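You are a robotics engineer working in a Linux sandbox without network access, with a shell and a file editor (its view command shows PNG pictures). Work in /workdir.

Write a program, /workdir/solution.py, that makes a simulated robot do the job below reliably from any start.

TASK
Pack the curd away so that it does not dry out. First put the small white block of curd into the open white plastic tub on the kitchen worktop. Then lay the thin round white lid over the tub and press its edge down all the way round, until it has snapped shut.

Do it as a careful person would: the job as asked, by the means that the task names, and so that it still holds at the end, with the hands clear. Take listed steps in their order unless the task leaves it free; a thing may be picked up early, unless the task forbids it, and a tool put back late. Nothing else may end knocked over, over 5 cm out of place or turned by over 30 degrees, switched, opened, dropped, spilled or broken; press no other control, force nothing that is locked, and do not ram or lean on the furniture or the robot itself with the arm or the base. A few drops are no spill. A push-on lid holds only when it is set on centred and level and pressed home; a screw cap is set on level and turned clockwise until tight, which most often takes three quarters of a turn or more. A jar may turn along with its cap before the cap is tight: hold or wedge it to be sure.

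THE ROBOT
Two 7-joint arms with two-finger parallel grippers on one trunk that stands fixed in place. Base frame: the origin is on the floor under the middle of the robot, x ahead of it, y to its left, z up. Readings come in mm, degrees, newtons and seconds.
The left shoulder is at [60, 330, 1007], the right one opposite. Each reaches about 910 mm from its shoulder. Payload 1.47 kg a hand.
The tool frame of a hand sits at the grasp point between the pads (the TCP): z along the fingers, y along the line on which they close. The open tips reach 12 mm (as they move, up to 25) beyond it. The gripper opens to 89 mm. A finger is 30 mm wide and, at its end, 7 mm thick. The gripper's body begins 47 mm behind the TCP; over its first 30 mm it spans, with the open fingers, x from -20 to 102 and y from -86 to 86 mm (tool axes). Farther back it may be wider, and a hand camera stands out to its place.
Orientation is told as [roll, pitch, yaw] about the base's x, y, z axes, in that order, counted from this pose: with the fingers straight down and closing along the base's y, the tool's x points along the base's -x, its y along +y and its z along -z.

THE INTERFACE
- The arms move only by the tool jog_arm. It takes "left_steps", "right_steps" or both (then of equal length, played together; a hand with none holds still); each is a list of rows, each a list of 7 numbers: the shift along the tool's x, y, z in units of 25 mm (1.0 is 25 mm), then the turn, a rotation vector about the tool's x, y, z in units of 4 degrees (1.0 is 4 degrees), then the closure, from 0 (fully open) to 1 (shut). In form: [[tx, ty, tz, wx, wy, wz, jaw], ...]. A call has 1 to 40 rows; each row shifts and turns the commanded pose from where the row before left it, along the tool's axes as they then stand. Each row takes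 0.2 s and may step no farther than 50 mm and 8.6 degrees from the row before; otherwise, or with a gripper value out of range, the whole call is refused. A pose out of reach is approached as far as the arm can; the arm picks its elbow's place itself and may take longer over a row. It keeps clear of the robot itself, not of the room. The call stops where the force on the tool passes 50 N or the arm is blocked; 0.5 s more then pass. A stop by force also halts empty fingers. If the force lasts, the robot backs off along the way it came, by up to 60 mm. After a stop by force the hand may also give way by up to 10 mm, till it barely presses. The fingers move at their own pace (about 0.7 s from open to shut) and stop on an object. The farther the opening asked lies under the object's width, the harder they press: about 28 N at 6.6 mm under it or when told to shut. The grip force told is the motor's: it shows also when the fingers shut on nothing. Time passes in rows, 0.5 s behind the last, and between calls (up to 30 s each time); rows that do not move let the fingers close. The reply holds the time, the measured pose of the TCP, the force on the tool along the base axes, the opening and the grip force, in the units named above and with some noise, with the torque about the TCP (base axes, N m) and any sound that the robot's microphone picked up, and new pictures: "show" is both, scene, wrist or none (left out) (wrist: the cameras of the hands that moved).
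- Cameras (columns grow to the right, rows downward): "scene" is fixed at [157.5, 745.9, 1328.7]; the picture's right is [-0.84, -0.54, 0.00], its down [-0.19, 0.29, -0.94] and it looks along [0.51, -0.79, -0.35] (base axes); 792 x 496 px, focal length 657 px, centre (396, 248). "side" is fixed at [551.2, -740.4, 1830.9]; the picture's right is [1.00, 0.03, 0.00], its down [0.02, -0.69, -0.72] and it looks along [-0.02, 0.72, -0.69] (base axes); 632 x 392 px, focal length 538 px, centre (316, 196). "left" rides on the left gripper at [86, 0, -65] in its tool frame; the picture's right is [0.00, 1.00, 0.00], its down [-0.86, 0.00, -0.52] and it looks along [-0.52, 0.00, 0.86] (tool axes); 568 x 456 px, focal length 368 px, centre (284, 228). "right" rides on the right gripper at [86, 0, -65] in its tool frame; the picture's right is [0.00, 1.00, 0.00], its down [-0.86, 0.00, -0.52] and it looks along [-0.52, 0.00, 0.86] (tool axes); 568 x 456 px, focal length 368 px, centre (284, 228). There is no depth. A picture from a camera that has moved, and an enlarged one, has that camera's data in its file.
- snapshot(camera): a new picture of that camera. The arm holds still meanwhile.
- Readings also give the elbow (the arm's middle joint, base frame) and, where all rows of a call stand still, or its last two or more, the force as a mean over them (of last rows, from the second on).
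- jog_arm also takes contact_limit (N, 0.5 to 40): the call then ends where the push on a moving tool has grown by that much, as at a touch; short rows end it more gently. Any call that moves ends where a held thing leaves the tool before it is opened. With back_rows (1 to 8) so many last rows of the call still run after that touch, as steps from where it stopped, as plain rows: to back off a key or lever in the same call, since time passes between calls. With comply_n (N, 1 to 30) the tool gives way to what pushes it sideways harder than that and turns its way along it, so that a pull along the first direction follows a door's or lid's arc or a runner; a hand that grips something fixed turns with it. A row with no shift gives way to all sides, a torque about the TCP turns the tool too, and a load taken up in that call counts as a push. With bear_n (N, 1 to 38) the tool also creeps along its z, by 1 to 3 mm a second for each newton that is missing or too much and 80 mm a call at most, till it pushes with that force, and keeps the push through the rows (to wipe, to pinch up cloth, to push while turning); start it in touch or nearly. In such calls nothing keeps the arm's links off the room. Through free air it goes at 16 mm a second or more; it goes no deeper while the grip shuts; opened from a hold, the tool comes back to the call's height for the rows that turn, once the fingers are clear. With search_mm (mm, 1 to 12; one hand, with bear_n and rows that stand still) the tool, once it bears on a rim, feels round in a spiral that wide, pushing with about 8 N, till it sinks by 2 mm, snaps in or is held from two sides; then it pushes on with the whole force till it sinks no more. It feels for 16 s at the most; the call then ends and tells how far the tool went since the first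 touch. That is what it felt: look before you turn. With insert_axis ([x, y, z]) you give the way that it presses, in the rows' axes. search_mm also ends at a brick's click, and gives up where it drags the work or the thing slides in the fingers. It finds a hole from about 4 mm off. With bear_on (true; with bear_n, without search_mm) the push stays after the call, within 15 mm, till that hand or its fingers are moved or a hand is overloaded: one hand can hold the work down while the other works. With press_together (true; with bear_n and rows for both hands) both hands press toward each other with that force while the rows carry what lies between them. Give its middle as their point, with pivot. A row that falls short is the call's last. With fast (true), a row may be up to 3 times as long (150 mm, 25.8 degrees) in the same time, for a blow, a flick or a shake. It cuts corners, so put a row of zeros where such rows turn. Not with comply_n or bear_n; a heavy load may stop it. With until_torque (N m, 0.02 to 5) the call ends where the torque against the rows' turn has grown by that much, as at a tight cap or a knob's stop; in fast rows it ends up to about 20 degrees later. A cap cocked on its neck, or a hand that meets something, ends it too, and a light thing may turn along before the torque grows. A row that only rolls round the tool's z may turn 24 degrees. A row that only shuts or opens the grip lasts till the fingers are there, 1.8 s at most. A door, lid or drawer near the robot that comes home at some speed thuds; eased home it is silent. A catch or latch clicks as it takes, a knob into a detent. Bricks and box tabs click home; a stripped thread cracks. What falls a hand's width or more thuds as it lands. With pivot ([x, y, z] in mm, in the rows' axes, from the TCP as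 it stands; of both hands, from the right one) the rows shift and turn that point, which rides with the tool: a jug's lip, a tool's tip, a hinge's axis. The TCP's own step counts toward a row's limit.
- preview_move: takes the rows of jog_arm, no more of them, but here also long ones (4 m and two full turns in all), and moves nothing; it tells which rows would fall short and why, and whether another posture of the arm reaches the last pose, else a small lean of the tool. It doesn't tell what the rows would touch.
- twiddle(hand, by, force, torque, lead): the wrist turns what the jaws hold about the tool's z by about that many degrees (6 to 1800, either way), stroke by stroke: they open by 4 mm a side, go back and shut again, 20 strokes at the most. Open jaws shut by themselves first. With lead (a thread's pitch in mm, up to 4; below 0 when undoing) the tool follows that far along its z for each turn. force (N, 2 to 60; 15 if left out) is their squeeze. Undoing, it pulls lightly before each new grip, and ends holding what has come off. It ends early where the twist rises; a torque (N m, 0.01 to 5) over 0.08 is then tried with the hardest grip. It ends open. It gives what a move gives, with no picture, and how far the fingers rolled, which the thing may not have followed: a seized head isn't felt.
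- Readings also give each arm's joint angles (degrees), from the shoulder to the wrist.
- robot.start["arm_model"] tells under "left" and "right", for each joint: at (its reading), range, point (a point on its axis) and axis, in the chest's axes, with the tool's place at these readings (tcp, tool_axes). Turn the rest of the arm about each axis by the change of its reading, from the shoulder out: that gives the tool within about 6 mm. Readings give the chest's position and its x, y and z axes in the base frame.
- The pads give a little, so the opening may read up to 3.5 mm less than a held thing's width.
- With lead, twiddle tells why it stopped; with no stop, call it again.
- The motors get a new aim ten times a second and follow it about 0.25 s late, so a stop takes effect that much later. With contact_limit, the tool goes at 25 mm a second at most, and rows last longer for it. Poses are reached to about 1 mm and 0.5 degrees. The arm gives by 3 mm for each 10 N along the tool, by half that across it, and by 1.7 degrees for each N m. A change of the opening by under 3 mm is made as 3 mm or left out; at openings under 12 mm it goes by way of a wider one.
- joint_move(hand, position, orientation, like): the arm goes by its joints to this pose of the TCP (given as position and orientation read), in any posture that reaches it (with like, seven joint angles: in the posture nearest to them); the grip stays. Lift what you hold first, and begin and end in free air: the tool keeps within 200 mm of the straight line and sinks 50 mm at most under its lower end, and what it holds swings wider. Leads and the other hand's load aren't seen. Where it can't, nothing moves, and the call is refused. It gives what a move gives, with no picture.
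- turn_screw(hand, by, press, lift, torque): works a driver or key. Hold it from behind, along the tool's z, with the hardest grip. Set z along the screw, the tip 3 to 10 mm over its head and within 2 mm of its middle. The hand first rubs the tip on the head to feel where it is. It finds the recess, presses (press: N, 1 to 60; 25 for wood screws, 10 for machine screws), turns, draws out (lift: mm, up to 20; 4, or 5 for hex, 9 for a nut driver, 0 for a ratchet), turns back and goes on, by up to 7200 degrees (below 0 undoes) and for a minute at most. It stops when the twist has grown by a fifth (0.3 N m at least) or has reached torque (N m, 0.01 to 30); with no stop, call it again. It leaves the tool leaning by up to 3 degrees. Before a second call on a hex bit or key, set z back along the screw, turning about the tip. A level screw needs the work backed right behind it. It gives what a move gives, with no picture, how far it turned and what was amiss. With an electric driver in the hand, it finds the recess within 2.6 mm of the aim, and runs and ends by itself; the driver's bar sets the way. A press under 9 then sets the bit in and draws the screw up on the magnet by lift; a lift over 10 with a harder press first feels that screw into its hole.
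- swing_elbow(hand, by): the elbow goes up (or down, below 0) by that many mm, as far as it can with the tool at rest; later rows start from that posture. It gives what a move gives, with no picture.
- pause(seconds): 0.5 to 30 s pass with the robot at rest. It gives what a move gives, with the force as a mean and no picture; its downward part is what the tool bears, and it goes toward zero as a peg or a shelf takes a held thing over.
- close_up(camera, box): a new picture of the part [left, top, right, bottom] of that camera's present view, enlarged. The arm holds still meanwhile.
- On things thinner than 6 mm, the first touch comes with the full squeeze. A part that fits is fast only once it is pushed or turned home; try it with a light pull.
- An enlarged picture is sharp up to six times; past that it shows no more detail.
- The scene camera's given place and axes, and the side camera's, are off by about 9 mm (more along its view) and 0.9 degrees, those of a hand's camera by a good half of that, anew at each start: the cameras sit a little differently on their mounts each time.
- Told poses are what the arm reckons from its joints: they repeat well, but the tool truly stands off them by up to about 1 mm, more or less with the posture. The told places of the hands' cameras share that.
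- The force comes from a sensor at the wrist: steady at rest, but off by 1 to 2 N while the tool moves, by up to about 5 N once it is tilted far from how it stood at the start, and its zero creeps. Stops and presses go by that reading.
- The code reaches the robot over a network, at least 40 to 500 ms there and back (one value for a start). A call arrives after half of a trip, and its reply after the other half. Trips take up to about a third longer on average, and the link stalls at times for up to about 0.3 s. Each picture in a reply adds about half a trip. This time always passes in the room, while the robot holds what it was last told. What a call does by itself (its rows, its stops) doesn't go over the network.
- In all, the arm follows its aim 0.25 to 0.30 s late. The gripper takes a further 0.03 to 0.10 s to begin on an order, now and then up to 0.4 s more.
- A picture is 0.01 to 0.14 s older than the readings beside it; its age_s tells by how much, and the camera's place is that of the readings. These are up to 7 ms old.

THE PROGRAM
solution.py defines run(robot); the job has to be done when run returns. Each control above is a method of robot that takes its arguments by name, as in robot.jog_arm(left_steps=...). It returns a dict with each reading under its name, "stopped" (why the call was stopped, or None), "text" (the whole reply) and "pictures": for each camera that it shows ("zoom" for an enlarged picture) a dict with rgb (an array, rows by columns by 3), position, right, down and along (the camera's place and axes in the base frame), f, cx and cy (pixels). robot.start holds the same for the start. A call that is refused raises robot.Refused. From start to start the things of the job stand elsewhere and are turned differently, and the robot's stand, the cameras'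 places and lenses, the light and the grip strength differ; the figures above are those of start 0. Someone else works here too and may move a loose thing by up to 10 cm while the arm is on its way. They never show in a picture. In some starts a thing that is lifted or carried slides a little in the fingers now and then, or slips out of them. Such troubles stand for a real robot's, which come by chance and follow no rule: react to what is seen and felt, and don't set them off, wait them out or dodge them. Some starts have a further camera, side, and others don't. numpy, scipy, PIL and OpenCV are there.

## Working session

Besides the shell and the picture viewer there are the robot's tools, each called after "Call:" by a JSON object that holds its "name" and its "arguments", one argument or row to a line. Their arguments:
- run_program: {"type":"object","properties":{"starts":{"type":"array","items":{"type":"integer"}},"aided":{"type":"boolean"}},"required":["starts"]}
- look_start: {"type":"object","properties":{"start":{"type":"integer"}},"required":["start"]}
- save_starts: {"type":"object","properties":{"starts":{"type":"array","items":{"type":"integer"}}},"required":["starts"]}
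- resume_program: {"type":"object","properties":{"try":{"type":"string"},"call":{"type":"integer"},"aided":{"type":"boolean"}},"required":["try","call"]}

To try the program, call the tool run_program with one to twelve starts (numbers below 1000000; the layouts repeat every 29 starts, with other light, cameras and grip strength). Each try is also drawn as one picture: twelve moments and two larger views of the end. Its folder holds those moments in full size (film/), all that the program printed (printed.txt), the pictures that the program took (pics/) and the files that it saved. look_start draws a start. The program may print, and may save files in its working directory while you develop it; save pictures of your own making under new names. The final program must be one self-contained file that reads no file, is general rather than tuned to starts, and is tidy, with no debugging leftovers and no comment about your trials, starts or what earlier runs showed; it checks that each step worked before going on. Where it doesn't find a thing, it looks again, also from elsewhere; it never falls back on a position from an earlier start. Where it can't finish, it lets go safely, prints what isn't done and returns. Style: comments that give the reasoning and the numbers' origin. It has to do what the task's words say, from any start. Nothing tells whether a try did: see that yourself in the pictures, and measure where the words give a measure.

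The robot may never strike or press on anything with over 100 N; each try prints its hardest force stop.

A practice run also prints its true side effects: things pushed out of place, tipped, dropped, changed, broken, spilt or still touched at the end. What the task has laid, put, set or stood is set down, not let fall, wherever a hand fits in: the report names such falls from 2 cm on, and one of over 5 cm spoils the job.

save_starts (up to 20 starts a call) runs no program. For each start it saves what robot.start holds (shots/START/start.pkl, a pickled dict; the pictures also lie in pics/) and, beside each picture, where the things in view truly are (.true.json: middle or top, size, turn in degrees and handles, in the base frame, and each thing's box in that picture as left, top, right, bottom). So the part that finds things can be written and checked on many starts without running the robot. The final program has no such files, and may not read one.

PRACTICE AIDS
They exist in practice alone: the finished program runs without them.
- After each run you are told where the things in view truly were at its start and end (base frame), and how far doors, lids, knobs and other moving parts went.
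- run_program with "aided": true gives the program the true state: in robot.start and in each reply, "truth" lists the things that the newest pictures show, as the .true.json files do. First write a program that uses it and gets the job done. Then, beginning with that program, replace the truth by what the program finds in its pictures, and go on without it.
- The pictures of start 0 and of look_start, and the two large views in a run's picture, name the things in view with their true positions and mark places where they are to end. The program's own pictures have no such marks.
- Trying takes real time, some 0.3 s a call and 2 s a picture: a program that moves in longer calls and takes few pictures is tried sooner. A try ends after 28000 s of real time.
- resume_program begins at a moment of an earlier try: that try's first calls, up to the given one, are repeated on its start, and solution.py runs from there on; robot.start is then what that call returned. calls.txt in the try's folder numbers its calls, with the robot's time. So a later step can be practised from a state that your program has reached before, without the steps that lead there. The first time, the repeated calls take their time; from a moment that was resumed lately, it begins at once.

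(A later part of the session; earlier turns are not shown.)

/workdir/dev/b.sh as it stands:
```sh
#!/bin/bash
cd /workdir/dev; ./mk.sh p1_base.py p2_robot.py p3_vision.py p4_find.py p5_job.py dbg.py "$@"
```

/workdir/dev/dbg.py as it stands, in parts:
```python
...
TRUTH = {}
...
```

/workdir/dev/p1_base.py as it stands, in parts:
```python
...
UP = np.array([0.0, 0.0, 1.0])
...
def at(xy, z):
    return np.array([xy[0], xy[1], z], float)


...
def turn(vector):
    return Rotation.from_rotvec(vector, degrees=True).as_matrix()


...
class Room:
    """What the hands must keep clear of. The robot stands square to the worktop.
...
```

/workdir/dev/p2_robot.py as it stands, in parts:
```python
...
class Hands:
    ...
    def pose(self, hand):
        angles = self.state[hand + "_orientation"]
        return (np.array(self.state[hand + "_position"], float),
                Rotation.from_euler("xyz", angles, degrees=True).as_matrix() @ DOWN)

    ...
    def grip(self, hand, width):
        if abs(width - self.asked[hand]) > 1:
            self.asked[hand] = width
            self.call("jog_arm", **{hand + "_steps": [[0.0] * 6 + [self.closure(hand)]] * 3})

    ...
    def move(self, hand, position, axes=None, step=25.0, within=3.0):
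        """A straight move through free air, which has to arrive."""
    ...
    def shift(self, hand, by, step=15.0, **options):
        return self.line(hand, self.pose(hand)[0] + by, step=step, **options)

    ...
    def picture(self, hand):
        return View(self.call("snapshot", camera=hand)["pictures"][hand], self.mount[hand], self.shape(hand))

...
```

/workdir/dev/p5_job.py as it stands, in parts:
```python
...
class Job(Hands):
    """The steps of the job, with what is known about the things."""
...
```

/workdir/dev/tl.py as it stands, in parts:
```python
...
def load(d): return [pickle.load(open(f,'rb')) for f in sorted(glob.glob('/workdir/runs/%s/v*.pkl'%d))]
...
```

```bash
cd /workdir/dev && cat p3_vision.py p4_find.py dbg.py; cat e18.py e19.py; cat sm.sh lg.sh
```

```text
# ---------------------------------------------------------------- seeing

class View:
    """A picture with its camera; `mount` (a shift and a turn in the camera's axes) corrects the told place."""

    def __init__(self, picture, mount, hand):
        self.picture, self.hand = picture, hand    # `hand`: the balls of the hand and its load
        told = np.array([picture["right"], picture["down"], picture["along"]], float)
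        self.position = picture["position"] + mount[:3] @ told
        self.axes = turn(mount[3:]).T @ told
        self.f, self.centre = picture["f"], np.array([picture["cx"], picture["cy"]])
        self._colours = None

    def remounted(self, mount):
        return View(self.picture, mount, self.hand)

    def colours(self):
        """The picture, smoothed, plus 12 to damp the grain in the dark; NaN where the fingers are."""
        if self._colours is None:
            image = cv2.GaussianBlur(self.picture["rgb"].astype(np.float32), (0, 0), 0.7) + 12
            fingers = np.zeros(image.shape[:2], np.uint8)
            sight = turn([0, -CAMERA_TILT, 0]) @ turn([0, 0, 90])
            for (x, y, z), r in zip((self.hand[:, :3] - CAMERA) @ sight, self.hand[:, 3]):
                if z > 40:    # 6 mm are added for the error of the mount
                    u, v = self.centre + self.f * np.array([x, y]) / z
                    cv2.circle(fingers, (int(u), int(v)), int(self.f * (r + 6) / z), 1, -1)
            image[fingers > 0] = np.nan
            self._colours = image
        return self._colours

    def pixel(self, points):
        local = (points - self.position) @ self.axes.T
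        return self.centre + self.f * local[..., :2] / np.maximum(local[..., 2:], 1.0)

    def on_plane(self, pixels, z):
        rays = np.concatenate([(pixels - self.centre) / self.f, np.ones_like(pixels[..., :1])], -1) @ self.axes
        return self.position + rays * ((z - self.position[2]) / rays[..., 2])[..., None]

    def sample(self, points):
        """The colours where a grid of points shows; NaN where it does not."""
        pixels = (self.pixel(points) - 0.5).astype(np.float32)
        return cv2.remap(self.colours(), pixels[..., 0], pixels[..., 1], cv2.INTER_LINEAR,
                         borderValue=(np.nan,) * 3)

    def plan(self, z, xs, ys):
        """The picture as a map of the plane at height z: rows along x, columns along y."""
        x, y = np.meshgrid(xs, ys, indexing="ij")
        return self.sample(np.stack([x, y, np.full_like(x, z)], -1))


def brightness(colours):
    """On a log scale, so that differences do not depend on the light."""
    return np.log(colours.mean(-1))


class Ring:
    """A level circle fitted to the outline of the lid, or of the tub's rim or foot.

    `share` is the part of the round on which the outline was found, `scale` its size over the true
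    size (more than 1: it is nearer to the camera than thought).
    """

    def __init__(self, view, centre, radius, z):
        self.view, self.centre, self.scale, self.share = view, np.array(centre[:2], float), 1.0, 0.0
        around = bearing(np.arange(0, 360, 3.0))
        play = 0.002 if radius == TUB_FOOT_R else 0.08    # a short arc does not tell its size
        for band in (7.0, 4.0, 2.5):
            heights = np.full(len(around), float(z))
            if radius == LID_R:    # where the lid's skirt faces the camera, its foot is the outline
                facing = around @ (view.position - at(self.centre, z)) > radius
                heights -= np.where(facing, LID_H, 1.0)
            offsets = np.arange(-band, band + 0.01, 0.25)
            points = at(self.centre, 0) + around[:, None] * (radius * self.scale + offsets)[:, None]
            points[..., 2] = heights[:, None]
            slope = np.nan_to_num(np.gradient(brightness(view.sample(points)), 0.25, axis=1))
            slope = cv2.GaussianBlur(slope, (0, 0), 1.5, sigmaY=0.5)
            # White things end in a fall of brightness. The tub's rim may instead show as a
            # rise, 1 mm farther in, against its own shaded inside.
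            strength = np.maximum(-slope, 0.6 * slope) if radius == TUB_R else -slope
            best, rows = strength.argmax(1), np.arange(len(around))
            good = (strength[rows, best] > 0.015) & (best > 0) & (best < len(offsets) - 1)
            if radius == TUB_FOOT_R:    # only the side that faces the camera shows
                good &= around @ (view.position - at(self.centre, z)) > radius + 30
            if good.sum() < 20:
                self.share = 0.0
                return
            self.pixels = view.pixel(points[rows, best])[good]
            self.radii = (radius - 1.0 * (slope[rows, best] > 0))[good]
            self.heights = heights[good]
            fit = least_squares(lambda g: self.misfit(view, g[:2], g[2]), [*self.centre, self.scale],
                                bounds=([-np.inf, -np.inf, 1 - play], [np.inf, np.inf, 1 + play]),
                                x_scale=[1, 1, 0.015], loss="cauchy", f_scale=1.0)
            self.centre, self.scale = fit.x[:2], fit.x[2]
            self.share = float((np.abs(fit.fun) < 1.2).sum() / len(around))

    def misfit(self, view, centre, scale=1.0):
        return np.hypot(*(view.on_plane(self.pixels, self.heights)[:, :2] - centre).T) - self.radii * scale


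def find_ring(view, radius, z, near, within, beyond=0.0):
    """The best circle of this radius at height z whose centre is `beyond` to `within` mm from `near`."""
    cell, half = 2.0, within + radius + 10
    xs, ys = (np.arange(c - half, c + half, cell) for c in near[:2])
    image = brightness(view.plan(z - (LID_H / 2 if radius == LID_R else 0), xs, ys))
    gx, gy = (np.nan_to_num(g) for g in np.gradient(image))
    # Every edge votes with its direction, doubled so that its sign does not matter; faint edges vote less.
    slope = gx + 1j * gy
    votes = slope ** 2 / (np.abs(slope) ** 2 + 0.02 ** 2)
    span = np.arange(-int(radius / cell) - 3, int(radius / cell) + 4) * cell
    spoke = span[:, None] + 1j * span[None, :]
    kernel = np.exp(-((np.abs(spoke) - radius) / 2.5) ** 2) * np.exp(2j * np.angle(spoke))
    score = sum(cv2.filter2D(part(votes).astype(np.float32), -1, part(kernel).astype(np.float32),
                             borderType=cv2.BORDER_CONSTANT) for part in (np.real, np.imag))
    away = np.hypot(xs[:, None] - near[0], ys[None, :] - near[1])
    score[(away > within) | (away < beyond)] = -np.inf
    rings = []
    for _ in range(3):
        i, j = np.unravel_index(score.argmax(), score.shape)
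        rings.append(Ring(view, (xs[i], ys[j]), radius, z))
        score[max(i - 3, 0):i + 4, max(j - 3, 0):j + 4] = -np.inf
    return max(rings, key=lambda ring: ring.share)


def fit_mount(rings):
    """The camera's mount that makes several views of one circle agree, and the worst view's misfit."""
    def misfits(guess):
        return [ring.misfit(ring.view.remounted(guess[:6]), guess[6:]) for ring in rings]

    def residuals(guess):
        # A view is good to about 0.5 mm, however many points it has; the mount is told to 5 to 8 mm and 0.5 degrees.
        views = [np.arcsinh(m / 1.5) * 1.5 / (0.5 * np.sqrt(len(m) / 2)) for m in misfits(guess)]
        return np.concatenate(views + [guess[:3] / [5.0, 5.0, 8.0], guess[3:6] / 0.5])

    best = least_squares(residuals, np.r_[np.zeros(6), rings[0].centre]).x
    return best[:6], max(np.median(np.abs(m)) for m in misfits(best))


def tint(colours):
    """Red against green and blue against green, on a log scale: the same in light and shade."""
    logs = np.log(colours)
    return logs[..., [0, 2]] - logs[..., [1]]


def find_edge(view, near, within, ys):
    """The x of the worktop's front edge, where its grey gives way to the floor, or None."""
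    xs = np.arange(near - within, near + within + 20, 0.5)
    colours = view.plan(TOP, xs, ys)
    if np.isfinite(colours[-30:, :, 0]).mean() < 0.2:
        return None
    grey = np.nanmedian(tint(colours[-30:]), axis=(0, 1))
    seen = np.isfinite(colours[..., 0])
    like = np.linalg.norm(np.nan_to_num(tint(colours)) - grey, axis=-1) < 0.11
    votes = ((like & seen).sum(1) - 0.5 * seen.sum(1)) / len(ys)
    # The edge is the cut that leaves the most grey behind it and the least before it.
    cut = np.cumsum(votes).argmin()
    if not 8 < cut < len(xs) - 30 or votes[cut - 8:cut].mean() > -0.1:
        return None
    return float(xs[cut])


def find_crate(view, edge):
    """The y of the crate's side, the first orange wood left of the worktop's middle, or of the view's end."""
    ys = np.arange(100.0, 700.0, 2.0)
    colours = view.plan(TOP, np.arange(edge + 50, edge + 200, 2.0), ys)
    shades = tint(colours)
    grey = np.nanmedian(shades[:, ys < 220], axis=(0, 1))
    wood = (shades - grey) @ [1, -1] > 0.18
    blocked = wood.mean(0) + np.isnan(colours[..., 0]).mean(0) > 0.7
    return float(ys[blocked.argmax()] if blocked.any() else ys[-1])


def find_seam(views, edge, crate):
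    """The y of the groove that runs from the worktop's edge to the wall, or None."""
    xs, ys = np.arange(edge + 10, edge + 260, 4.0), np.arange(-200.0, crate - 30, 0.5)
    scores = []
    for view in views:
        image = brightness(view.plan(TOP, xs, ys))
        groove = np.nan_to_num(np.minimum(np.roll(image, 6, 1), np.roll(image, -6, 1)) - image)
        scores.append((cv2.dilate(groove, np.ones((1, 5), np.uint8)) > 0.04).mean(0))
    score = np.max(scores, 0)
    return float(ys[score.argmax()]) if score.max() > 0.35 else None


def silhouette(view, z, xs, ys, rounds):
    """Which cells of a plan at height z are covered by the hull of these (centre, radius, height) circles."""
    points = np.vstack([at(c, h) + r * bearing(np.arange(0, 360, 10.0)) for c, r, h in rounds])
    flat = view.on_plane(view.pixel(points), z)
    cells = np.column_stack([(flat[:, 1] - ys[0]) / (ys[1] - ys[0]), (flat[:, 0] - xs[0]) / (xs[1] - xs[0])])
    hull = cv2.convexHull(np.clip(cells, -1e4, 1e4).round().astype(np.int32))
    return cv2.fillConvexPoly(np.zeros((len(xs), len(ys)), np.uint8), hull, 1) > 0


def block_reach(view, centre, yaw, ways):
    """How far a curd-sized block at this place seems to reach along each way, on the plane through its middle."""
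    corners, z = np.array(list(itertools.product((-1, 1), repeat=3)), float), TOP + CURD_H / 2
    body = np.vstack([corners * [CURD_W / 2 - 4, CURD_W / 2 - 4, CURD_H / 2 - 7],
                      corners * [CURD_W / 2 - 11, CURD_W / 2 - 11, CURD_H / 2],
                      bearing(np.arange(0, 360, 90.0)) * CURD_W / 2])
    return ((view.on_plane(view.pixel(at(centre, z) + body @ turn(UP * yaw).T), z)[:, :2] - centre) @ ways.T).max(0)


def fit_block(view, outline):
    """Centre, turn and misfit of the curd-sized block whose outline is nearest to this one."""
    ways = bearing(np.arange(0, 360, 10.0))[:, :2]
    middle, fits = (outline.max(0) + outline.min(0)) / 2, []
    for yaw in range(0, 90, 3):
        gap = ((outline - middle) @ ways.T).max(0) - block_reach(view, middle, yaw, ways)
        shift = 2 * gap @ ways / len(ways)
        rest = gap - ways @ shift
        fits.append((np.hypot(rest.std(), 0.5 * rest.mean()), yaw, middle + shift))
    misfit, yaw, centre = min(fits, key=lambda fit: fit[0])
    return centre, float(yaw), float(misfit)


def trace_outline(view, centre, z):
    """The closed line round `centre` along which the brightness falls most sharply, shaded flanks included."""
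    ways, radii = bearing(np.arange(0, 360, 5.0)), np.arange(18.0, 52.0, 0.5)
    points = at(centre, z) + ways[:, None] * radii[:, None]
    fall = np.nan_to_num(-np.gradient(brightness(view.sample(points)), axis=1))
    gain = np.sqrt(np.maximum(fall - cv2.blur(fall, (17, 1)), 0))    # sharp steps count, slopes do not
    cost = 0.015 * np.abs(radii[:, None] - radii) ** 1.5
    total, links = np.zeros(len(radii)), []
    for row in np.tile(gain, (3, 1)):    # three times round, so that the middle lap closes on itself
        links.append((total - cost).argmax(1))
        total = (total - cost).max(1) + row
    path = [total.argmax()]
    for link in links[:0:-1]:
        path.append(link[path[-1]])
    return points[np.arange(len(ways)), path[::-1][len(ways):2 * len(ways)], :2]


def find_curd(view, room, lid):
    """Centre, turn, misfit and outline of the best curd-like bright patch on the worktop, or None."""
    z, cell = TOP + CURD_H / 2, 1.5
    xs, ys = np.arange(room.edge - 30, room.edge + 460, cell), np.arange(-450.0, room.crate + 15, cell)
    colours = view.plan(z, xs, ys)
    image = brightness(colours)
    x, y = np.meshgrid(xs, ys, indexing="ij")
    free = np.isfinite(image) & ((x < room.edge + 285) | (y < room.stereo + 15))
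    if room.tub is not None:
        free &= ~silhouette(view, z, xs, ys, [(room.tub, TUB_FOOT_R + 5, TOP), (room.tub, TUB_R + 5, RIM)])
    if lid is not None:
        free &= ~silhouette(view, z, xs, ys, [(lid, LID_R + 5, TOP), (lid, LID_R + 5, TOP + LID_H)])
    bare = free & (x > room.edge + 10)
    if bare.sum() < 3000:
        return None
    # The worktop's own brightness: a median over three times the curd's width.
    filled = np.where(bare, image, np.median(image[bare]))
    ground = cv2.medianBlur(np.clip(filled * 40, 0, 255).astype(np.uint8), 107) / 40.0
    pale = np.linalg.norm(np.nan_to_num(tint(colours)) - np.median(tint(colours[bare]), 0), axis=-1) < 0.2
    disc = cv2.getStructuringElement(cv2.MORPH_ELLIPSE, (5, 5))
    found = []
    for step in (0.1, 0.2, 0.3):
        mask = (free & pale & (np.nan_to_num(image) > ground + step)).astype(np.uint8)
        mask = cv2.morphologyEx(cv2.morphologyEx(mask, cv2.MORPH_OPEN, disc), cv2.MORPH_CLOSE, disc)
        count, labels, stats, _ = cv2.connectedComponentsWithStats(mask)
        for k in range(1, count):
            patch = labels == k
            # The curd is at least a third brighter than the grey worktop, and 50 mm across.
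            if 1100 < stats[k, 4] * cell ** 2 < 5500 and np.nanpercentile((image - ground)[patch], 80) > 0.3:
                centre = fit_block(view, np.column_stack([x[patch], y[patch]]))[0]
                outline = trace_outline(view, centre, z)
                found.append((*fit_block(view, outline), outline))
    return min((fit for fit in found if fit[2] < 5.0), key=lambda fit: fit[2], default=None)


def curd_is_at(view, centre, yaw):
    """True if, nearly all round the outline that the curd would have there, it is brighter inside than outside."""
    ways = bearing(np.arange(0, 360, 10.0))
    reach = block_reach(view, centre, yaw, ways[:, :2])
    inner, outer = brightness(view.sample(at(centre, TOP + CURD_H / 2) + ways * (reach + [[-14], [6]])[..., None]))
    log('curd_is_at', np.round(np.nanpercentile(inner - outer, [10, 25, 50]), 2), np.isfinite(inner - outer).sum())
    return np.nanpercentile(inner - outer, 25) > 0.1


def disc(view, centre, radius, z):
    """Brightness on a 1 mm grid over a level disc; NaN outside it."""
    span = np.arange(-radius, radius + 1.0)
    image = brightness(view.plan(z, centre[0] + span, centre[1] + span))
    return np.where(np.hypot(span[:, None], span) <= radius, image, np.nan)


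def is_covered(view, centre):
    """True if an even surface lies at the height of the rim; an open tub is shaded inside."""
    low, high = np.nanpercentile(disc(view, centre, 55, RIM), [10, 90])
    return high - low < 0.2


def floor_relief(view, centre):
    """How uneven the middle of the tub's floor looks. Bare, it is smooth; the curd shows its outline."""
    image = disc(view, centre, 44, TUB_FLOOR + CURD_H / 2)
    fine, coarse = (cv2.GaussianBlur(image, (k, k), sigma) for k, sigma in ((5, 1.2), (13, 3.5)))
    return float(np.nanpercentile(np.abs(fine - coarse), 93))


# ---- development logging (not part of the final program)
import pickle, json, sys, time as _time
LOG = open('log.txt', 'w')
TRUTH = {}
def log(*a):
    print(*a, file=LOG, flush=True)
def _f(v): return ','.join('%.1f' % x for x in v)
_call = Hands.call
_N = [0]
def _logged(self, control, **a):
    _N[0] += 1
    try:
        r = _call(self, control, **a)
    except self.robot.Refused as e:
        log(_N[0], control, 'REFUSED', str(e)[:300]); _N[0] -= 1; raise
    for t in r.get('truth', []): TRUTH[t['name']] = t
    hs = [h for h in SIDE if a.get('hand') == h or a.get('camera') == h or h + '_steps' in a]
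    who = '>'.join(reversed([f for f in [sys._getframe(k).f_code.co_name for k in (1, 2, 3)] if f not in ('jog',)]))
    tr = ' | '.join('%s %s t%s y%s' % (t['name'][-3:], _f(t['centre']), t['tilt'], t['yaw']) for t in r.get('truth', []) if t['name'] in ('curd block', 'cream tub', 'cream tub cap'))
    r0, r = r, {**self.state, 'stopped': None, **r}
    for h in hs:
        log(_N[0], who, h[0], 't%.0f' % r['time'], 'p', _f(r[h + '_position']), 'o', _f(r[h + '_orientation']), 'F', _f(r[h + '_contact_force']), 'w', r[h + '_gripper_width'], 'ff', r[h + '_finger_force'], 'STOP' if r['stopped'] else '', '|', tr)
        if control == 'joint_move':
            log('     q', _f(r[h + '_joint angles']), 'dq %.1f' % np.abs(np.array(r[h + '_joint angles']) - a['like']).max())
    ex = [l for l in r['text'].split('\n') if not l.startswith(('left_', 'right_', 'time', 'chest', 'truth')) and 'joints allow' not in l and 'as much as was asked' not in l and l.strip()]
    if ex and control != 'snapshot': log('   >>', [e[:200] for e in ex])
    if control == 'snapshot':
        h = a['camera']
        pickle.dump(dict(picture=r['pictures'][h], hand=h, shape=self.shape(h), room=(self.room.edge,self.room.crate,self.room.end,self.room.tub), lid=self.lid, curd=self.curd, mount=self.mount.get(h), truth=dict(TRUTH), who=who, pose=self.pose(h) if h in SIDE else None), open('v%03d.pkl' % _N[0], 'wb'))
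    return r0
Hands.call = _logged
def run(robot):
    j = Job(robot); h = 'left'
    j.room = Room(524, 472, 200)
    j.picture(h)
    def st(tag):
        c, t = TRUTH['cream tub cap'], TRUTH['cream tub']
        print(tag, np.round(j.pose(h)[0], 1), j.state['left_contact_force'], c['centre'], c['tilt'], c['yaw'], t['centre'][:2], t['tilt'], t['yaw'], j.snapped)
    c = np.array(TRUTH['cream tub cap']['centre']); j.room.tub = np.array(TRUTH['cream tub']['centre'][:2])
    W = 20.0
    spot = at(c, LID_SEATED) + 48 * bearing(0)
    q, A = j.upright(h, spot, W, (0, 180), [30 * UP, -8 * UP])
    touch = spot - fingertip(A, W)
    j.grip(h, W)
    j.transfer(h, q)
    j.move(h, touch + 14 * UP, A); st('0')
    j.line(h, touch - 10 * UP, A, step=1.0, contact_limit=2.0); st('touch'); print(j.pose(h)[0][2] + fingertip(A, W)[2])
    for d in (-2, -2, -2, -2):
        j.shift(h, np.array([d + 0.01, 0, 0.]), step=0.5, bear_n=2.5); st(d)
    j.shift(h, 40 * UP); st('up')
def run(robot):
    j = Job(robot); h = 'left'
    j.room = Room(524, 332, 151)
    j.picture(h)
    def st(tag):
        c, t = TRUTH['cream tub cap'], TRUTH['cream tub']
        print(tag, np.round(j.pose(h)[0], 1), j.state['left_contact_force'], c['centre'], c['tilt'], c['yaw'], t['centre'][:2], t['tilt'], t['yaw'], j.snapped)
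    c = np.array(TRUTH['cream tub cap']['centre']); j.room.tub = np.array(TRUTH['cream tub']['centre'][:2])
    W = OPEN; OFF = 25
    j.grip(h, W)
    A = downward(180, -8)
    spot = at(j.room.tub, LID_SEATED) + OFF * bearing(0)
    touch = spot - fingertip(A, W)
    j.transfer(h, j.posture(h, touch + 30 * UP, A, 4.0))
    j.move(h, touch + 14 * UP, A); st('0')
    j.line(h, touch - 10 * UP, A, step=1.0, contact_limit=2.0); st('touch')
    for a in (4, 4, 4, 4, 4, 4, -4, -4, -4):
        p, ax = j.pose(h); o = at(j.room.tub, 0); R = turn(UP * a)
        j.line(h, o + R @ (p - o) - [0.7, 0, 0], R @ ax, step=0.4, bear_n=2.5); st(a)
    j.shift(h, 40 * UP); st('up')
#!/bin/bash
# sm.sh RUNGLOB : short summary of logs
cd /workdir/runs
for d in $1; do echo "== $d"; grep -E "${2:-^(on tub|touch|FAILED|squeeze|hover|relief)|heard|lay_lid>shift|wiggle}" $d/log.txt | sed -E 's/([0-9]\.[0-9]{1})[0-9]+/\1/g; s/\| ock[^|]*//; s/ o [-0-9.,]+//; s/ w [0-9.]+ ff [0-9.]+//; s/,891.0 t0//; s/ F [-0-9.,]+//; s/\.0\b//g; s/ +/ /g' | cut -c1-130 | awk '/^touch|^hover|^squeeze|^relief/{printf "%s; ",$0; next}{print}'; echo; done
#!/bin/bash
# lg.sh RUNGLOB from to [drop: ock|tub|cap regex]
cd /workdir/runs/; d=$(ls -d $1 | tail -1)
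grep -v '^     q' $d/log.txt | awk -v a=$2 -v b=$3 '{if($1+0>0)n=$1+0; if(n>=a&&n<=b)print}' | sed -E "s/<module>>//; s/run>//; s/\| (${4:-xxx}) [^|]*//g; s/,891.0 t0 y[-0-9.]*//; s/ y[-0-9.]+( |$)/ /g; s/\.0\b//g; s/move>line/mv/" | cut -c1-200
```

```bash
cd /workdir && ls runs | tail -20; ls runs/033_start15; sed -n 100,160p runs/033_start15/calls.txt | cut -c1-220
```

```text
024_start6
025_start6
026_start6
027_start0
027_start12
027_start6
028_start6
029_start6
030_start0
030_start1
030_start5
030_start9
031_start0
031_start1
031_start5
031_start9
032_start9
033_start15
033_start18
033_start28
calls.txt
film
film.png
log.txt
pics
printed.txt
solution.py
v002.pkl
v004.pkl
v007.pkl
v009.pkl
v011.pkl
v013.pkl
v016.pkl
v018.pkl
v020.pkl
v022.pkl
v024.pkl
v033.pkl
v035.pkl
v037.pkl
v042.pkl
v053.pkl
v055.pkl
v063.pkl
v072.pkl
v074.pkl
v076.pkl
v078.pkl
v081.pkl
v090.pkl
v092.pkl
v101.pkl
v104.pkl
v113.pkl
v116.pkl
v123.pkl
v125.pkl
v156.pkl
v158.pkl
v189.pkl
v191.pkl
v222.pkl
v224.pkl
v255.pkl
v257.pkl
v288.pkl
v290.pkl
v321.pkl
v323.pkl
v354.pkl
v356.pkl
v387.pkl
v389.pkl
v420.pkl
v422.pkl
v431.pkl
v433.pkl
v435.pkl
v444.pkl
v446.pkl
v455.pkl
v457.pkl
v466.pkl
v468.pkl
v470.pkl
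v479.pkl
v481.pkl
v483.pkl
v485.pkl
v487.pkl
v489.pkl
v491.pkl
v493.pkl
v496.pkl
v499.pkl
v501.pkl
v503.pkl
v505.pkl
v507.pkl
v508.pkl
v510.pkl
v512.pkl
v514.pkl
v516.pkl
v518.pkl
v520.pkl
v523.pkl
v526.pkl
v528.pkl
v530.pkl
v532.pkl
v534.pkl
v535.pkl
v537.pkl
v539.pkl
v541.pkl
v543.pkl
v545.pkl
v547.pkl
v550.pkl
v553.pkl
v555.pkl
v557.pkl
v559.pkl
100 181.7 s jog_arm
101 181.9 s snapshot
102 183.9 s joint_move
103 185.7 s joint_move
104 185.9 s snapshot
105 188.0 s jog_arm
106 191.3 s joint_move
107 194.4 s jog_arm
108 195.6 s jog_arm
109 197.3 s jog_arm
110 199.2 s jog_arm
111 202.2 s jog_arm
112 207.5 s jog_arm
113 207.7 s snapshot
114 209.2 s jog_arm
115 211.1 s jog_arm
116 211.3 s snapshot
117 213.3 s jog_arm
118 214.9 s jog_arm
119 216.8 s jog_arm
120 218.3 s jog_arm
121 221.3 s joint_move
122 223.0 s joint_move
123 223.2 s snapshot
124 225.7 s joint_move
125 225.8 s snapshot
126 228.0 s jog_arm
127 231.4 s joint_move
128 232.9 s jog_arm
129 236.1 s jog_arm
130 237.6 s jog_arm
131 239.5 s joint_move
132 241.0 s jog_arm
133 245.0 s jog_arm
134 246.7 s jog_arm
135 248.2 s joint_move
136 249.7 s jog_arm
137 252.9 s jog_arm
138 254.4 s jog_arm
139 256.4 s joint_move
140 258.7 s jog_arm
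141 262.0 s jog_arm
142 263.5 s jog_arm
143 266.3 s joint_move
144 267.8 s jog_arm
145 271.0 s jog_arm
146 272.5 s jog_arm
147 274.4 s jog_arm
148 276.6 s joint_move
149 278.1 s jog_arm
150 281.5 s jog_arm
151 284.4 s jog_arm
152 289.2 s jog_arm
153 292.1 s jog_arm
154 293.7 s jog_arm
155 297.5 s joint_move
156 297.7 s snapshot
157 300.2 s joint_move
158 300.4 s snapshot
159 302.5 s jog_arm
160 306.0 s joint_move
```

```bash
cd /workdir/dev && ./lg.sh '033_start15' 108 192 ock
```

```text
108 pinch_lid>mv r t196 p 474.6,-191.4,835.2 o 90,0.1,-99.9 F -0.2,1.7,0.3 w 34.3 ff 0.1  | tub 630,92 | cap 560,-207,835 t0 
109 close_tub>pinch_lid>grip r t197 p 474.5,-191.4,834 o 89.7,-0.3,-100 F -0.1,1.8,0.1 w 9.7 ff 26.1  | tub 630,92 | cap 561,-208,837 t2 
110 pinch_lid>mv r t199 p 474.7,-192.3,861.1 o 90,0.1,-100 F -0.2,1.6,0 w 9.7 ff 25.5  | tub 630,92 | cap 561,-208,864 t2 
111 pinch_lid>mv r t202 p 533.1,-201.6,992.1 o 90,0.1,-100 F -0.6,1.6,-0.3 w 9.7 ff 25.6  | tub 630,92 | cap 619,-218,991 t1 
112 lay_lid>mv r t208 p 553.3,106.5,991.3 o 90.4,-0.1,-100 F -0.4,2.2,0.5 w 9.7 ff 26  | tub 630,92 | cap 640,90,991 t1 
113 lay_lid>watch_lid>picture l t208 p 594.7,107.1,1131.6 o 0,31.2,157.6 F -0.3,0.3,-0.2 w 88.9 ff 0  | tub 630,92 | cap 640,90,991 t1 
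watch [ 3.1248284 -1.3922885] 0.9083333333333333 0.9899655914840694 tub [20.88640153 -0.45882804] 0.375
114 lay_lid>mv r t209 p 551.3,107.9,989.6 o 80.9,0.2,-100.2 F -0.2,1.7,0 w 9.7 ff 25.4  | tub 630,92 | cap 636,92,975 t10 
115 lay_lid>mv r t211 p 551.1,107.3,976.7 o 81.1,0.2,-100.1 F -0.4,2,0.7 w 9.7 ff 26  | tub 630,92 | cap 636,91,962 t10 
116 lay_lid>watch_lid>picture l t211 p 594.7,107,1131.7 o 0,31.2,157.6 F 0.1,0.2,-0.5 w 88.9 ff 0  | tub 630,92 | cap 636,91,962 t10 
watch [ 0.09889991 -0.84640898] 0.9166666666666666 0.979853168228175 tub [ 7.96175464 -8.56244561] 0.31666666666666665
117 lay_lid>mv r t213 p 541,108.9,977.7 o 80.9,-0.2,-100.2 F 0,1.1,1.2 w 9.7 ff 25.9  | tub 624,92 | cap 626,92,963 t10 
118 close_tub>lay_lid>grip r t215 p 541,108.8,977.7 o 80.9,-0.2,-99.7 F -0.6,2.2,0.4 w 14.7 ff 0.1  | tub 624,92 | cap 627,92,961 t9 
119 lay_lid>shift>line r t217 p 501.8,115.5,976.7 o 80.9,-0.2,-99.7 F -0.4,1.4,0.6 w 14.7 ff 0.1  | tub 624,92 | cap 625,92,956 t4 
120 lay_lid>shift>line r t218 p 477.3,119.9,1007.3 o 80.9,-0.2,-99.7 F -0.4,1.5,0.1 w 14.7 ff 0  | tub 624,92 | cap 625,92,956 t4 
121 lid_on_tub>park>transfer r t221 p 400.1,-450.3,1190.5 o 0.1,20.1,179.8 F 0.2,0.4,1 w 14.7 ff 0  | tub 624,92 | cap 625,92,956 t4 
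122 lid_on_tub>look>transfer l t223 p 594.1,108,1131.7 o 0,31.2,157.6 F 0.3,-0.1,-0.4 w 88.9 ff 0  | tub 624,92 | cap 625,92,956 t4 
123 lid_on_tub>look>picture l t223 p 594.1,108,1131.7 o 0,31.2,157.6 F 0.3,-0.1,-0.4 w 88.9 ff 0  | tub 624,92 | cap 625,92,956 t4 
on tub [-5.60135201 -0.1168034 ] 0.9833333333333333 0.9968093900164068 True
124 lid_on_tub>look>transfer l t226 p 487.4,150.2,1050 o -0.6,67.2,156.7 F 0.5,-0.1,0.1 w 88.9 ff 0  | tub 624,92 | cap 625,92,956 t4 
125 lid_on_tub>look>picture l t226 p 487.4,150.2,1050 o -0.6,67.2,156.7 F 0.5,-0.1,0.1 w 88.9 ff 0  | tub 624,92 | cap 625,92,956 t4 
foot [626.15166212  92.34225261] 0.3333333333333333 lid [625.67946509  92.43685017]
126 seat_lid>touch_lid>grip l t228 p 487.7,150.1,1050.1 o -0.6,67.1,156.8 F 0.2,0.1,0.1 w 19.6 ff 0.1  | tub 624,92 | cap 625,92,956 t4 
127 seat_lid>touch_lid>transfer l t231 p 621.5,101.9,1053.9 o 0,-8,112.3 F 0.2,0.3,-0.5 w 19.6 ff 0  | tub 624,92 | cap 625,92,956 t4 
128 touch_lid>mv l t233 p 621.9,104.1,998.1 o 0,-8.1,112.4 F -0.2,0.3,0.1 w 19.6 ff 0  | tub 624,92 | cap 625,92,956 t4 
129 seat_lid>touch_lid>line l t236 p 622.4,103.4,988.3 o 0,-8,111.9 F -0.2,0.2,0.6 w 19.6 ff 0 STOP | tub 624,92 | cap 625,92,956 t3 
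touch 0 0 961.4647049481744
130 touch_lid>shift>line l t238 p 621.9,102.8,1033 o 0,-8,111.9 F -0.5,0.2,-0.4 w 19.6 ff 0  | tub 624,92 | cap 625,92,956 t4 
131 seat_lid>touch_lid>transfer l t240 p 684.4,88.8,1053.3 o 0,8.2,159 F -0.2,0.5,-0.5 w 19.6 ff 0.1  | tub 624,92 | cap 625,92,956 t4 
132 touch_lid>mv l t241 p 684.9,87.9,998.2 o -0.1,7.9,158.9 F -0.4,0.2,-0.3 w 19.6 ff 0  | tub 624,92 | cap 625,92,956 t4 
133 seat_lid>touch_lid>line l t245 p 685.2,87.6,984.9 o 0,7.8,158.9 F 0.1,0,0.7 w 19.6 ff 0 STOP | tub 624,92 | cap 625,92,956 t4 
touch 48 0 958.0647049481744
134 touch_lid>shift>line l t247 p 685.3,87.4,1029.2 o -0.1,7.9,158.9 F -0.1,0.1,-0.1 w 19.6 ff 0.2  | tub 624,92 | cap 625,92,956 t4 
135 seat_lid>touch_lid>transfer l t248 p 615.9,144.5,1053.9 o -0.2,-7.6,161.8 F -0.4,0.2,0.2 w 19.6 ff 0  | tub 624,92 | cap 625,92,956 t4 
136 touch_lid>mv l t250 p 614.7,143.4,997.7 o 0.2,-8.2,161.2 F -0.2,0.1,-0.4 w 19.6 ff 0  | tub 624,92 | cap 625,92,956 t4 
137 seat_lid>touch_lid>line l t253 p 614.7,143.5,987.7 o 0.3,-8.2,161.2 F -0.2,0.4,0.7 w 19.6 ff 0.1 STOP | tub 624,92 | cap 625,92,956 t3 
touch 48 90 960.8647049481744
138 touch_lid>shift>line l t254 p 614.6,143.1,1032.5 o 0.2,-8.1,161.2 F -0.2,0.3,-0.3 w 19.6 ff 0.1  | tub 624,92 | cap 625,92,956 t4 
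139 seat_lid>touch_lid>transfer l t256 p 568.3,97.6,1053.9 o -0.1,-8.1,155.6 F -0.1,0.2,-0.3 w 19.6 ff 0  | tub 624,92 | cap 625,92,956 t4 
140 touch_lid>mv l t259 p 567.1,96.2,997.9 o 0.1,-7.7,155.1 F -0.3,0.1,-0.2 w 19.6 ff 0  | tub 624,92 | cap 625,92,956 t4 
141 seat_lid>touch_lid>line l t262 p 567,96.5,988.5 o 0.1,-7.7,155.1 F -0.3,0.1,0.6 w 19.6 ff 0.1 STOP | tub 624,92 | cap 625,92,957 t0 
touch 48 180 961.6647049481744
142 touch_lid>shift>line l t264 p 567.3,96.7,1034 o 0.1,-7.7,155.1 F -0.1,0.3,-0.6 w 19.6 ff 0  | tub 624,92 | cap 625,92,956 t4 
143 seat_lid>touch_lid>transfer l t266 p 631.1,53.9,1054.1 o -0.2,-8,63.3 F -0.2,0.5,-0.4 w 19.6 ff 0  | tub 624,92 | cap 625,92,956 t4 
144 touch_lid>mv l t268 p 631.7,55.4,997.4 o 0,-8,63.3 F 0,0,-0.1 w 19.6 ff 0  | tub 624,92 | cap 625,92,956 t4 
145 seat_lid>touch_lid>line l t271 p 631,54.9,988.1 o 0,-8,63.3 F 0,0,0.8 w 19.6 ff 0 STOP | tub 624,92 | cap 625,92,956 t3 
touch 48 270 961.2647049481744
146 touch_lid>shift>line l t272 p 630.8,55.1,1032.9 o 0,-8,63.3 F -0.2,0.3,-0.3 w 19.6 ff 0  | tub 624,92 | cap 625,92,956 t4 
147 seat_lid>touch_lid>grip l t274 p 630.8,55,1033.2 o 0,-8,63.3 F -0.1,0.2,-0.2 w 88.4 ff 0  | tub 624,92 | cap 625,92,956 t4 
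148 seat_lid>touch_lid>transfer l t277 p 651,95,1039.3 o -0.1,-0.2,6.4 F -0.3,0.2,0 w 88.4 ff 0  | tub 624,92 | cap 625,92,956 t4 
149 touch_lid>mv l t278 p 650.6,95.2,982.3 o 0,-0.1,6.5 F -0.2,0.1,-0.1 w 88.4 ff 0  | tub 624,92 | cap 625,92,956 t4 
150 seat_lid>touch_lid>line l t282 p 650.9,95.2,972.6 o 0.1,0,6.5 F 0,-0.2,0.8 w 88.9 ff 0.4 STOP | tub 624,92 | cap 625,92,956 t3 
touch 25 6.340191745909512 960.5910723774101
151 touch_lid>wiggle>line l t284 p 647.9,101.3,971.9 o 0.3,0.1,20.2 F -0.1,1.1,2.7 w 88.9 ff 1  | tub 618,93 | cap 619,93,955 t3 
152 touch_lid>wiggle>line l t289 p 645.8,88,972.1 o 0.1,0.1,-7.5 F -0.1,0.3,2.3 w 88.9 ff 1.1  | tub 627,92 | cap 629,92,955 t3 
153 touch_lid>wiggle>line l t292 p 645.4,94.8,972 o 0.1,0.1,6.5 F 0.8,0.2,2.6 w 88.9 ff 1.2  | tub 622,95 | cap 623,95,955 t3 
154 touch_lid>shift>line l t294 p 645.2,94.6,1016.5 o -0.1,0,6.5 F -0.1,0.4,0 w 88.4 ff 0  | tub 621,95 | cap 623,95,955 t3 
155 lid_on_tub>look>transfer l t298 p 589.5,107.5,1132 o 0,31.1,157.3 F 0.1,-0.2,0.3 w 88.4 ff 0.1  | tub 621,95 | cap 623,95,955 t3 
156 lid_on_tub>look>picture l t298 p 589.5,107.5,1132 o 0,31.1,157.3 F 0.1,-0.2,0.3 w 88.4 ff 0.1  | tub 621,95 | cap 623,95,955 t3 
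on tub [-2.92035809  3.08927834] 1 0.9957423369294722 True
157 lid_on_tub>look>transfer l t300 p 485.2,152.8,1050.5 o -0.5,67.2,156.9 F 0.9,-0.4,-0.2 w 88.4 ff 0.1  | tub 621,95 | cap 623,95,955 t3 
158 lid_on_tub>look>picture l t300 p 485.2,152.8,1050.5 o -0.5,67.2,156.9 F 0.9,-0.4,-0.2 w 88.4 ff 0.1  | tub 621,95 | cap 623,95,955 t3 
foot [623.22995578  94.82123364] 0.3333333333333333 lid [623.23130402  95.43153095]
159 seat_lid>touch_lid>grip l t302 p 485.4,153.1,1050.8 o -0.5,67.1,156.9 F 0.8,-0.1,0 w 20 ff 0.1  | tub 621,95 | cap 623,95,955 t3 
160 seat_lid>touch_lid>transfer l t306 p 612.8,99.3,1053.9 o -0.2,-7.8,157.2 F -0.1,0.1,0 w 20 ff 0  | tub 621,95 | cap 623,95,955 t3 
161 touch_lid>mv l t308 p 611.7,98.8,997.3 o 0.2,-8.3,157.7 F -0.2,-0.1,-0.2 w 20 ff 0  | tub 621,95 | cap 623,95,955 t3 
162 seat_lid>touch_lid>line l t311 p 612.7,99.2,987.4 o 0.2,-8.2,157.2 F 0,0.5,0.4 w 20 ff 0.2 STOP | tub 621,95 | cap 623,95,955 t3 
touch 0 0 960.5647049481744
163 touch_lid>shift>line l t312 p 612.4,98.9,1031.7 o 0.2,-8.2,157.2 F -0.3,0.3,-0.1 w 20 ff 0  | tub 621,95 | cap 623,95,955 t3 
164 seat_lid>touch_lid>transfer l t314 p 681.9,91.3,1053.1 o 0,7.7,159 F 1,0.3,-0.9 w 20 ff 0.1  | tub 621,95 | cap 623,95,955 t3 
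165 touch_lid>mv l t315 p 681.7,89.5,998.1 o 0.1,8.3,159 F 0,0.1,-0.1 w 20 ff 0  | tub 621,95 | cap 623,95,955 t3 
166 seat_lid>touch_lid>line l t319 p 681.9,91.3,984.6 o 0.2,8.3,159 F -0.2,0.2,0.8 w 20 ff 0.1 STOP | tub 621,95 | cap 623,95,955 t3 
touch 48 0 957.7647049481744
167 touch_lid>shift>line l t321 p 681.7,91.1,1029.6 o 0.1,8.3,159 F -0.3,0.1,0 w 20 ff 0.2  | tub 621,95 | cap 623,95,956 t3 
168 seat_lid>touch_lid>transfer l t322 p 612.5,146.6,1054.6 o 0.1,-7.9,161.8 F -0.5,0.3,0.1 w 20 ff 0.1  | tub 621,95 | cap 623,95,956 t3 
169 touch_lid>mv l t324 p 612.6,146.4,997.1 o 0.1,-8.1,161.4 F 0.1,0.3,0.2 w 20 ff 0.1  | tub 621,95 | cap 623,95,956 t3 
170 seat_lid>touch_lid>line l t327 p 612.4,146.4,987.5 o 0.1,-8.1,161.2 F 0,0.5,0.6 w 20 ff 0.2 STOP | tub 621,95 | cap 623,95,955 t3 
touch 48 90 960.6647049481744
171 touch_lid>shift>line l t329 p 612,146.4,1032.6 o 0.1,-8.1,161.2 F -0.4,0.2,-0.5 w 20 ff 0  | tub 621,95 | cap 623,95,955 t3 
172 seat_lid>touch_lid>transfer l t330 p 565.1,99.8,1053.7 o 0.1,-8,155.7 F 0,-0.2,-0.8 w 20 ff 0  | tub 621,95 | cap 623,95,955 t3 
173 touch_lid>mv l t332 p 565.1,99.5,998.3 o -0.2,-8,155.3 F -0.6,0.5,0.1 w 20 ff 0  | tub 621,95 | cap 623,95,955 t3 
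174 seat_lid>touch_lid>line l t335 p 565,99.4,988.5 o -0.2,-7.9,155.3 F -0.3,0.1,0.7 w 20.5 ff 0.1 STOP | tub 622,95 | cap 623,95,957 t0 
touch 48 180 961.6647049481744
175 touch_lid>shift>line l t336 p 564.5,99.8,1033.7 o -0.2,-7.9,155.3 F -0.5,-0.1,0 w 20 ff 0  | tub 622,95 | cap 623,95,956 t4 
176 seat_lid>touch_lid>transfer l t339 p 628.5,57,1053.8 o 0.2,-7.9,63.3 F -0.1,0.2,-0.2 w 20 ff 0  | tub 622,95 | cap 623,95,956 t4 
177 touch_lid>mv l t341 p 628.1,56.7,998 o -0.3,-8.2,63.5 F -0.4,0,-0.2 w 20 ff 0.1  | tub 622,95 | cap 623,95,956 t4 
178 seat_lid>touch_lid>line l t344 p 628.5,56.9,987.4 o -0.3,-8.2,63.4 F -0.1,0.3,0.8 w 20 ff 0.1 STOP | tub 622,95 | cap 623,95,956 t4 
touch 48 270 960.5647049481744
179 touch_lid>shift>line l t346 p 628.5,57.6,1032.4 o -0.3,-8.2,63.4 F -0.2,0.1,-0.3 w 20 ff 0.2  | tub 622,95 | cap 623,95,956 t4 
180 seat_lid>touch_lid>grip l t348 p 629.1,57.9,1032.4 o -0.1,-7.9,63.4 F 0.2,0,-0.1 w 88.9 ff 0.1  | tub 622,95 | cap 623,95,956 t4 
181 seat_lid>touch_lid>transfer l t351 p 648.3,93.9,1038.9 o -0.3,0,178.4 F -0.3,0,-0.2 w 88.9 ff 0  | tub 622,95 | cap 623,95,956 t4 
182 touch_lid>mv l t352 p 647.9,94.4,983 o 0.4,0.1,178.4 F -0.1,0.1,0.2 w 88.9 ff 0.1  | tub 622,95 | cap 623,95,956 t4 
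183 seat_lid>touch_lid>line l t356 p 648.3,94.1,973.2 o 0.2,0.1,178.8 F -0.5,0,0.5 w 88.9 ff 0.1 STOP | tub 622,95 | cap 623,95,956 t4 
touch 25 -1.468800714386167 961.1910723774101
184 touch_lid>wiggle>line l t358 p 645.9,100.1,972.4 o -0.3,0,-167.3 F 0.1,0.4,2.8 w 88.9 ff 0.3  | tub 615,97 | cap 616,96,955 t3 
185 touch_lid>wiggle>line l t363 p 642.9,87.8,972.9 o 0.3,0.2,165.2 F -0.2,1.4,2.1 w 88.9 ff 0.3  | tub 625,96 | cap 626,95,955 t3 
186 touch_lid>wiggle>line l t366 p 642.7,93.9,973.1 o 0.4,0.4,178.4 F 0.8,0.6,2.5 w 88.9 ff 0.5  | tub 619,99 | cap 621,98,955 t3 
187 touch_lid>shift>line l t367 p 642.2,93.9,1017.1 o 0.4,0.4,178.4 F -0.4,0,-0.3 w 88.9 ff 0.1  | tub 619,99 | cap 621,99,955 t4 
188 lid_on_tub>look>transfer l t369 p 586,110.5,1131.6 o -0.1,31.3,157.1 F -0.3,-0.1,-0.5 w 88.9 ff 0  | tub 619,99 | cap 621,99,955 t4 
189 lid_on_tub>look>picture l t369 p 586,110.5,1131.6 o -0.1,31.3,157.1 F -0.3,-0.1,-0.5 w 88.9 ff 0  | tub 619,99 | cap 621,99,955 t4 
on tub [-2.02652039  4.34466844] 0.9833333333333333 0.9940406646311333 True
190 lid_on_tub>look>transfer l t372 p 482.6,156,1050.2 o 0.4,67.3,158.1 F 0.1,-0.1,-0.1 w 88.9 ff 0.1  | tub 619,99 | cap 621,99,955 t4 
191 lid_on_tub>look>picture l t372 p 482.6,156,1050.2 o 0.4,67.3,158.1 F 0.1,-0.1,-0.1 w 88.9 ff 0.1  | tub 619,99 | cap 621,99,955 t4 
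foot [621.1512062   98.90726808] 0.3333333333333333 lid [621.20343539  99.16590209]
192 seat_lid>touch_lid>grip l t374 p 482.9,155.8,1050.2 o 0.4,67.2,158.1 F 0.2,0.1,0 w 19.6 ff 0  | tub 619,99 | cap 621,99,955 t4 
```

```bash
cd /workdir/runs/033_start15 && grep -E "wiggle|lay_lid" log.txt | sed -E 's/\| ock[^|]*//; s/ w [0-9.]+ ff [0-9.]+//; s/,891.0 t0//; s/\.0\b//g; s/ +/ /g; s/touch_lid>wiggle>line//' | cut -c1-150 | head -34; python3 -c "import mujoco" ; python3 - <<'E'
import pickle
d=pickle.load(open('v123.pkl','rb'))
for k in ('cream tub','cream tub cap','curd block'): print(d['truth'][k])
E
```

```text
112 lay_lid>move>line r t208 p 553.3,106.5,991.3 o 90.4,-0.1,-100 F -0.4,2.2,0.5 | tub 630,92 y-36 | cap 640,90,991 t1 y-180
113 lay_lid>watch_lid>picture l t208 p 594.7,107.1,1131.6 o 0,31.2,157.6 F -0.3,0.3,-0.2 | tub 630,92 y-36 | cap 640,90,991 t1 y-180
114 lay_lid>move>line r t209 p 551.3,107.9,989.6 o 80.9,0.2,-100.2 F -0.2,1.7,0 | tub 630,92 y-36 | cap 636,92,975 t10 y-180
115 lay_lid>move>line r t211 p 551.1,107.3,976.7 o 81.1,0.2,-100.1 F -0.4,2,0.7 | tub 630,92 y-36 | cap 636,91,962 t10 y-180
116 lay_lid>watch_lid>picture l t211 p 594.7,107,1131.7 o 0,31.2,157.6 F 0.1,0.2,-0.5 | tub 630,92 y-36 | cap 636,91,962 t10 y-180
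117 lay_lid>move>line r t213 p 541,108.9,977.7 o 80.9,-0.2,-100.2 F 0,1.1,1.2 | tub 624,92 y-35 | cap 626,92,963 t10 y-180
118 close_tub>lay_lid>grip r t215 p 541,108.8,977.7 o 80.9,-0.2,-99.7 F -0.6,2.2,0.4 | tub 624,92 y-35 | cap 627,92,961 t9 y-180
119 lay_lid>shift>line r t217 p 501.8,115.5,976.7 o 80.9,-0.2,-99.7 F -0.4,1.4,0.6 | tub 624,92 y-35 | cap 625,92,956 t4 y-179
120 lay_lid>shift>line r t218 p 477.3,119.9,1007.3 o 80.9,-0.2,-99.7 F -0.4,1.5,0.1 | tub 624,92 y-35 | cap 625,92,956 t4 y-179
151  l t284 p 647.9,101.3,971.9 o 0.3,0.1,20.2 F -0.1,1.1,2.7 | tub 618,93 y-28 | cap 619,93,955 t3 y-172
152  l t289 p 645.8,88,972.1 o 0.1,0.1,-7.5 F -0.1,0.3,2.3 | tub 627,92 y-38 | cap 629,92,955 t3 y178
153  l t292 p 645.4,94.8,972 o 0.1,0.1,6.5 F 0.8,0.2,2.6 | tub 622,95 y-31 | cap 623,95,955 t3 y-175
184  l t358 p 645.9,100.1,972.4 o -0.3,0,-167.3 F 0.1,0.4,2.8 | tub 615,97 y-24 | cap 616,96,955 t3 y-167
185  l t363 p 642.9,87.8,972.9 o 0.3,0.2,165.2 F -0.2,1.4,2.1 | tub 625,96 y-34 | cap 626,95,955 t3 y-178
186  l t366 p 642.7,93.9,973.1 o 0.4,0.4,178.4 F 0.8,0.6,2.5 | tub 619,99 y-27 | cap 621,98,955 t3 y-171
217  l t430 p 643.9,94.8,971.1 o -0.3,0.2,169.7 F 0.7,0.6,2.6 | tub 615,102 y-18 | cap 617,101,955 t4 y-161
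218  l t434 p 635.9,84.6,971.5 o 0.1,0.2,141.4 F -0.3,0.1,2.1 | tub 617,99 y-37 | cap 619,98,955 t4 y179
219  l t437 p 638.9,92.4,971.3 o 0.2,-0.3,155.5 F 0.4,0.2,2.5 | tub 615,103 y-27 | cap 617,102,955 t3 y-170
250  l t501 p 640.2,97.8,972 o -0.2,-0.1,166.7 F 0.6,-0.3,2.5 | tub 611,107 y-20 | cap 612,106,956 t4 y-163
251  l t505 p 631.9,87.8,972.1 o -0.1,-0.3,138.6 F 0.3,0,2.2 | tub 618,103 y-30 | cap 621,100,955 t4 y-174
252  l t509 p 634.1,95.4,972 o 0,-0.3,152.3 F -0.3,-0.7,2.8 | tub 615,109 y-23 | cap 617,107,955 t4 y-166
283  l t570 p 638.4,101.1,971.3 o -0.4,0.1,158 F 0.1,0,2.7 | tub 611,113 y-15 | cap 613,111,955 t4 y-158
284  l t575 p 628.4,91.7,971.6 o 0.1,0,130.1 F -0.1,-0.5,2.2 | tub 610,113 y-36 | cap 611,111,956 t4 y178
285  l t578 p 631.9,97.9,971.7 o 0,0.1,143.5 F -0.1,0,2.3 | tub 608,115 y-25 | cap 610,114,956 t4 y-170
316  l t642 p 630.8,103.5,971.9 o 0.1,0.2,148.9 F -1.1,-0.2,2.6 | tub 610,115 y-18 | cap 613,113,956 t4 y-162
317  l t647 p 619.5,96.6,971.6 o 0.2,0.2,121.3 F -0.7,-0.2,2.8 | tub 601,121 y-34 | cap 603,119,956 t4 y-179
318  l t650 p 623.7,102,972.4 o -0.4,0,135 F -1.4,0.1,2.5 | tub 604,118 y-30 | cap 607,116,956 t5 y-174
349  l t712 p 626.2,106.6,972 o 0.1,0,150.2 F -0.5,0.3,2.2 | tub 603,118 y-19 | cap 607,117,956 t5 y-163
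350  l t717 p 616.2,99.1,972.2 o -0.4,0,122 F -0.1,-0.7,2.6 | tub 594,125 y-34 | cap 597,123,956 t4 y-179
351  l t720 p 618.8,105.1,971.9 o -0.1,-0.4,135.4 F -1.4,-0.1,3.4 | tub 596,122 y-31 | cap 600,120,956 t5 y-175
382  l t781 p 619.2,112.5,971.9 o 0,-0.1,154.1 F -0.8,-0.2,2.7 | tub 595,123 y-19 | cap 600,121,956 t5 y-162
383  l t786 p 608.5,104.1,971.5 o 0,0.1,126.1 F 0,-0.1,3.1 | tub 589,127 y-40 | cap 593,123,956 t5 y175
384  l t789 p 612.7,110.1,972 o 0.3,-0.3,139.7 F -0.2,-0.3,2.1 | tub 590,127 y-31 | cap 595,124,956 t5 y-175
415  l t851 p 612.9,115.5,972.1 o 0.2,0.1,152.7 F -1.5,-0.2,2.6 | tub 588,127 y-20 | cap 595,125,956 t5 y-163
{'name': 'cream tub', 'centre': [624.0, 92.0, 891.0], 'size': [134.0, 134.0, 122.0], 'yaw': -35.0, 'tilt': 0, 'foot_top_z': [830.0, 952.0]}
{'name': 'cream tub cap', 'centre': [625.0, 92.0, 956.0], 'size': [142.0, 142.0, 10.0], 'yaw': -179.0, 'tilt': 4, 'foot_top_z': [947.0, 965.0]}
{'name': 'curd block', 'centre': [608.0, 74.0, 854.0], 'size': [55.0, 52.0, 40.0], 'yaw': -56.0, 'tilt': 0, 'foot_top_z': [834.0, 874.0]}
```

```bash
cd /workdir/dev && cat > e21.py <<'E'
def run(robot):
    j = Job(robot); h = 'right'
    j.room = Room(524, 397, 200)
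    j.asked[h] = 0.0
    j.picture('left')
    def st(tag):
        c, t = TRUTH['cream tub cap'], TRUTH['cream tub']
        print(tag, np.round(j.pose(h)[0], 1), c['centre'], c['tilt'], t['centre'][:2], 'rel %.1f' % ((c['yaw'] - t['yaw']) % 22.5), j.snapped)
    o = at(TRUTH['cream tub']['centre'], 0)
    p, ax = j.pose(h); R = turn(UP * ANG)
    p, ax = o + R @ (p - o), R @ ax
    j.move(h, p, ax, step=3.0, within=1.5); st('turned')
    ahead = at(ax[:, 2], 0); ahead /= np.linalg.norm(ahead)
    j.move(h, p - 9 * ahead, ax, step=2.0); st('back')
    j.grip(h, 15.0)
    j.shift(h, -40 * ahead, step=10.0); st('out')
E
cat > x.sh <<'E'
#!/bin/bash
# x.sh exp.py 'PARAMS'
cd /workdir/dev; echo "$2" > par.py; ./b.sh par.py $1
E
chmod +x x.sh; ./x.sh e21.py 'ANG=9'
```

```text
(no output)
```

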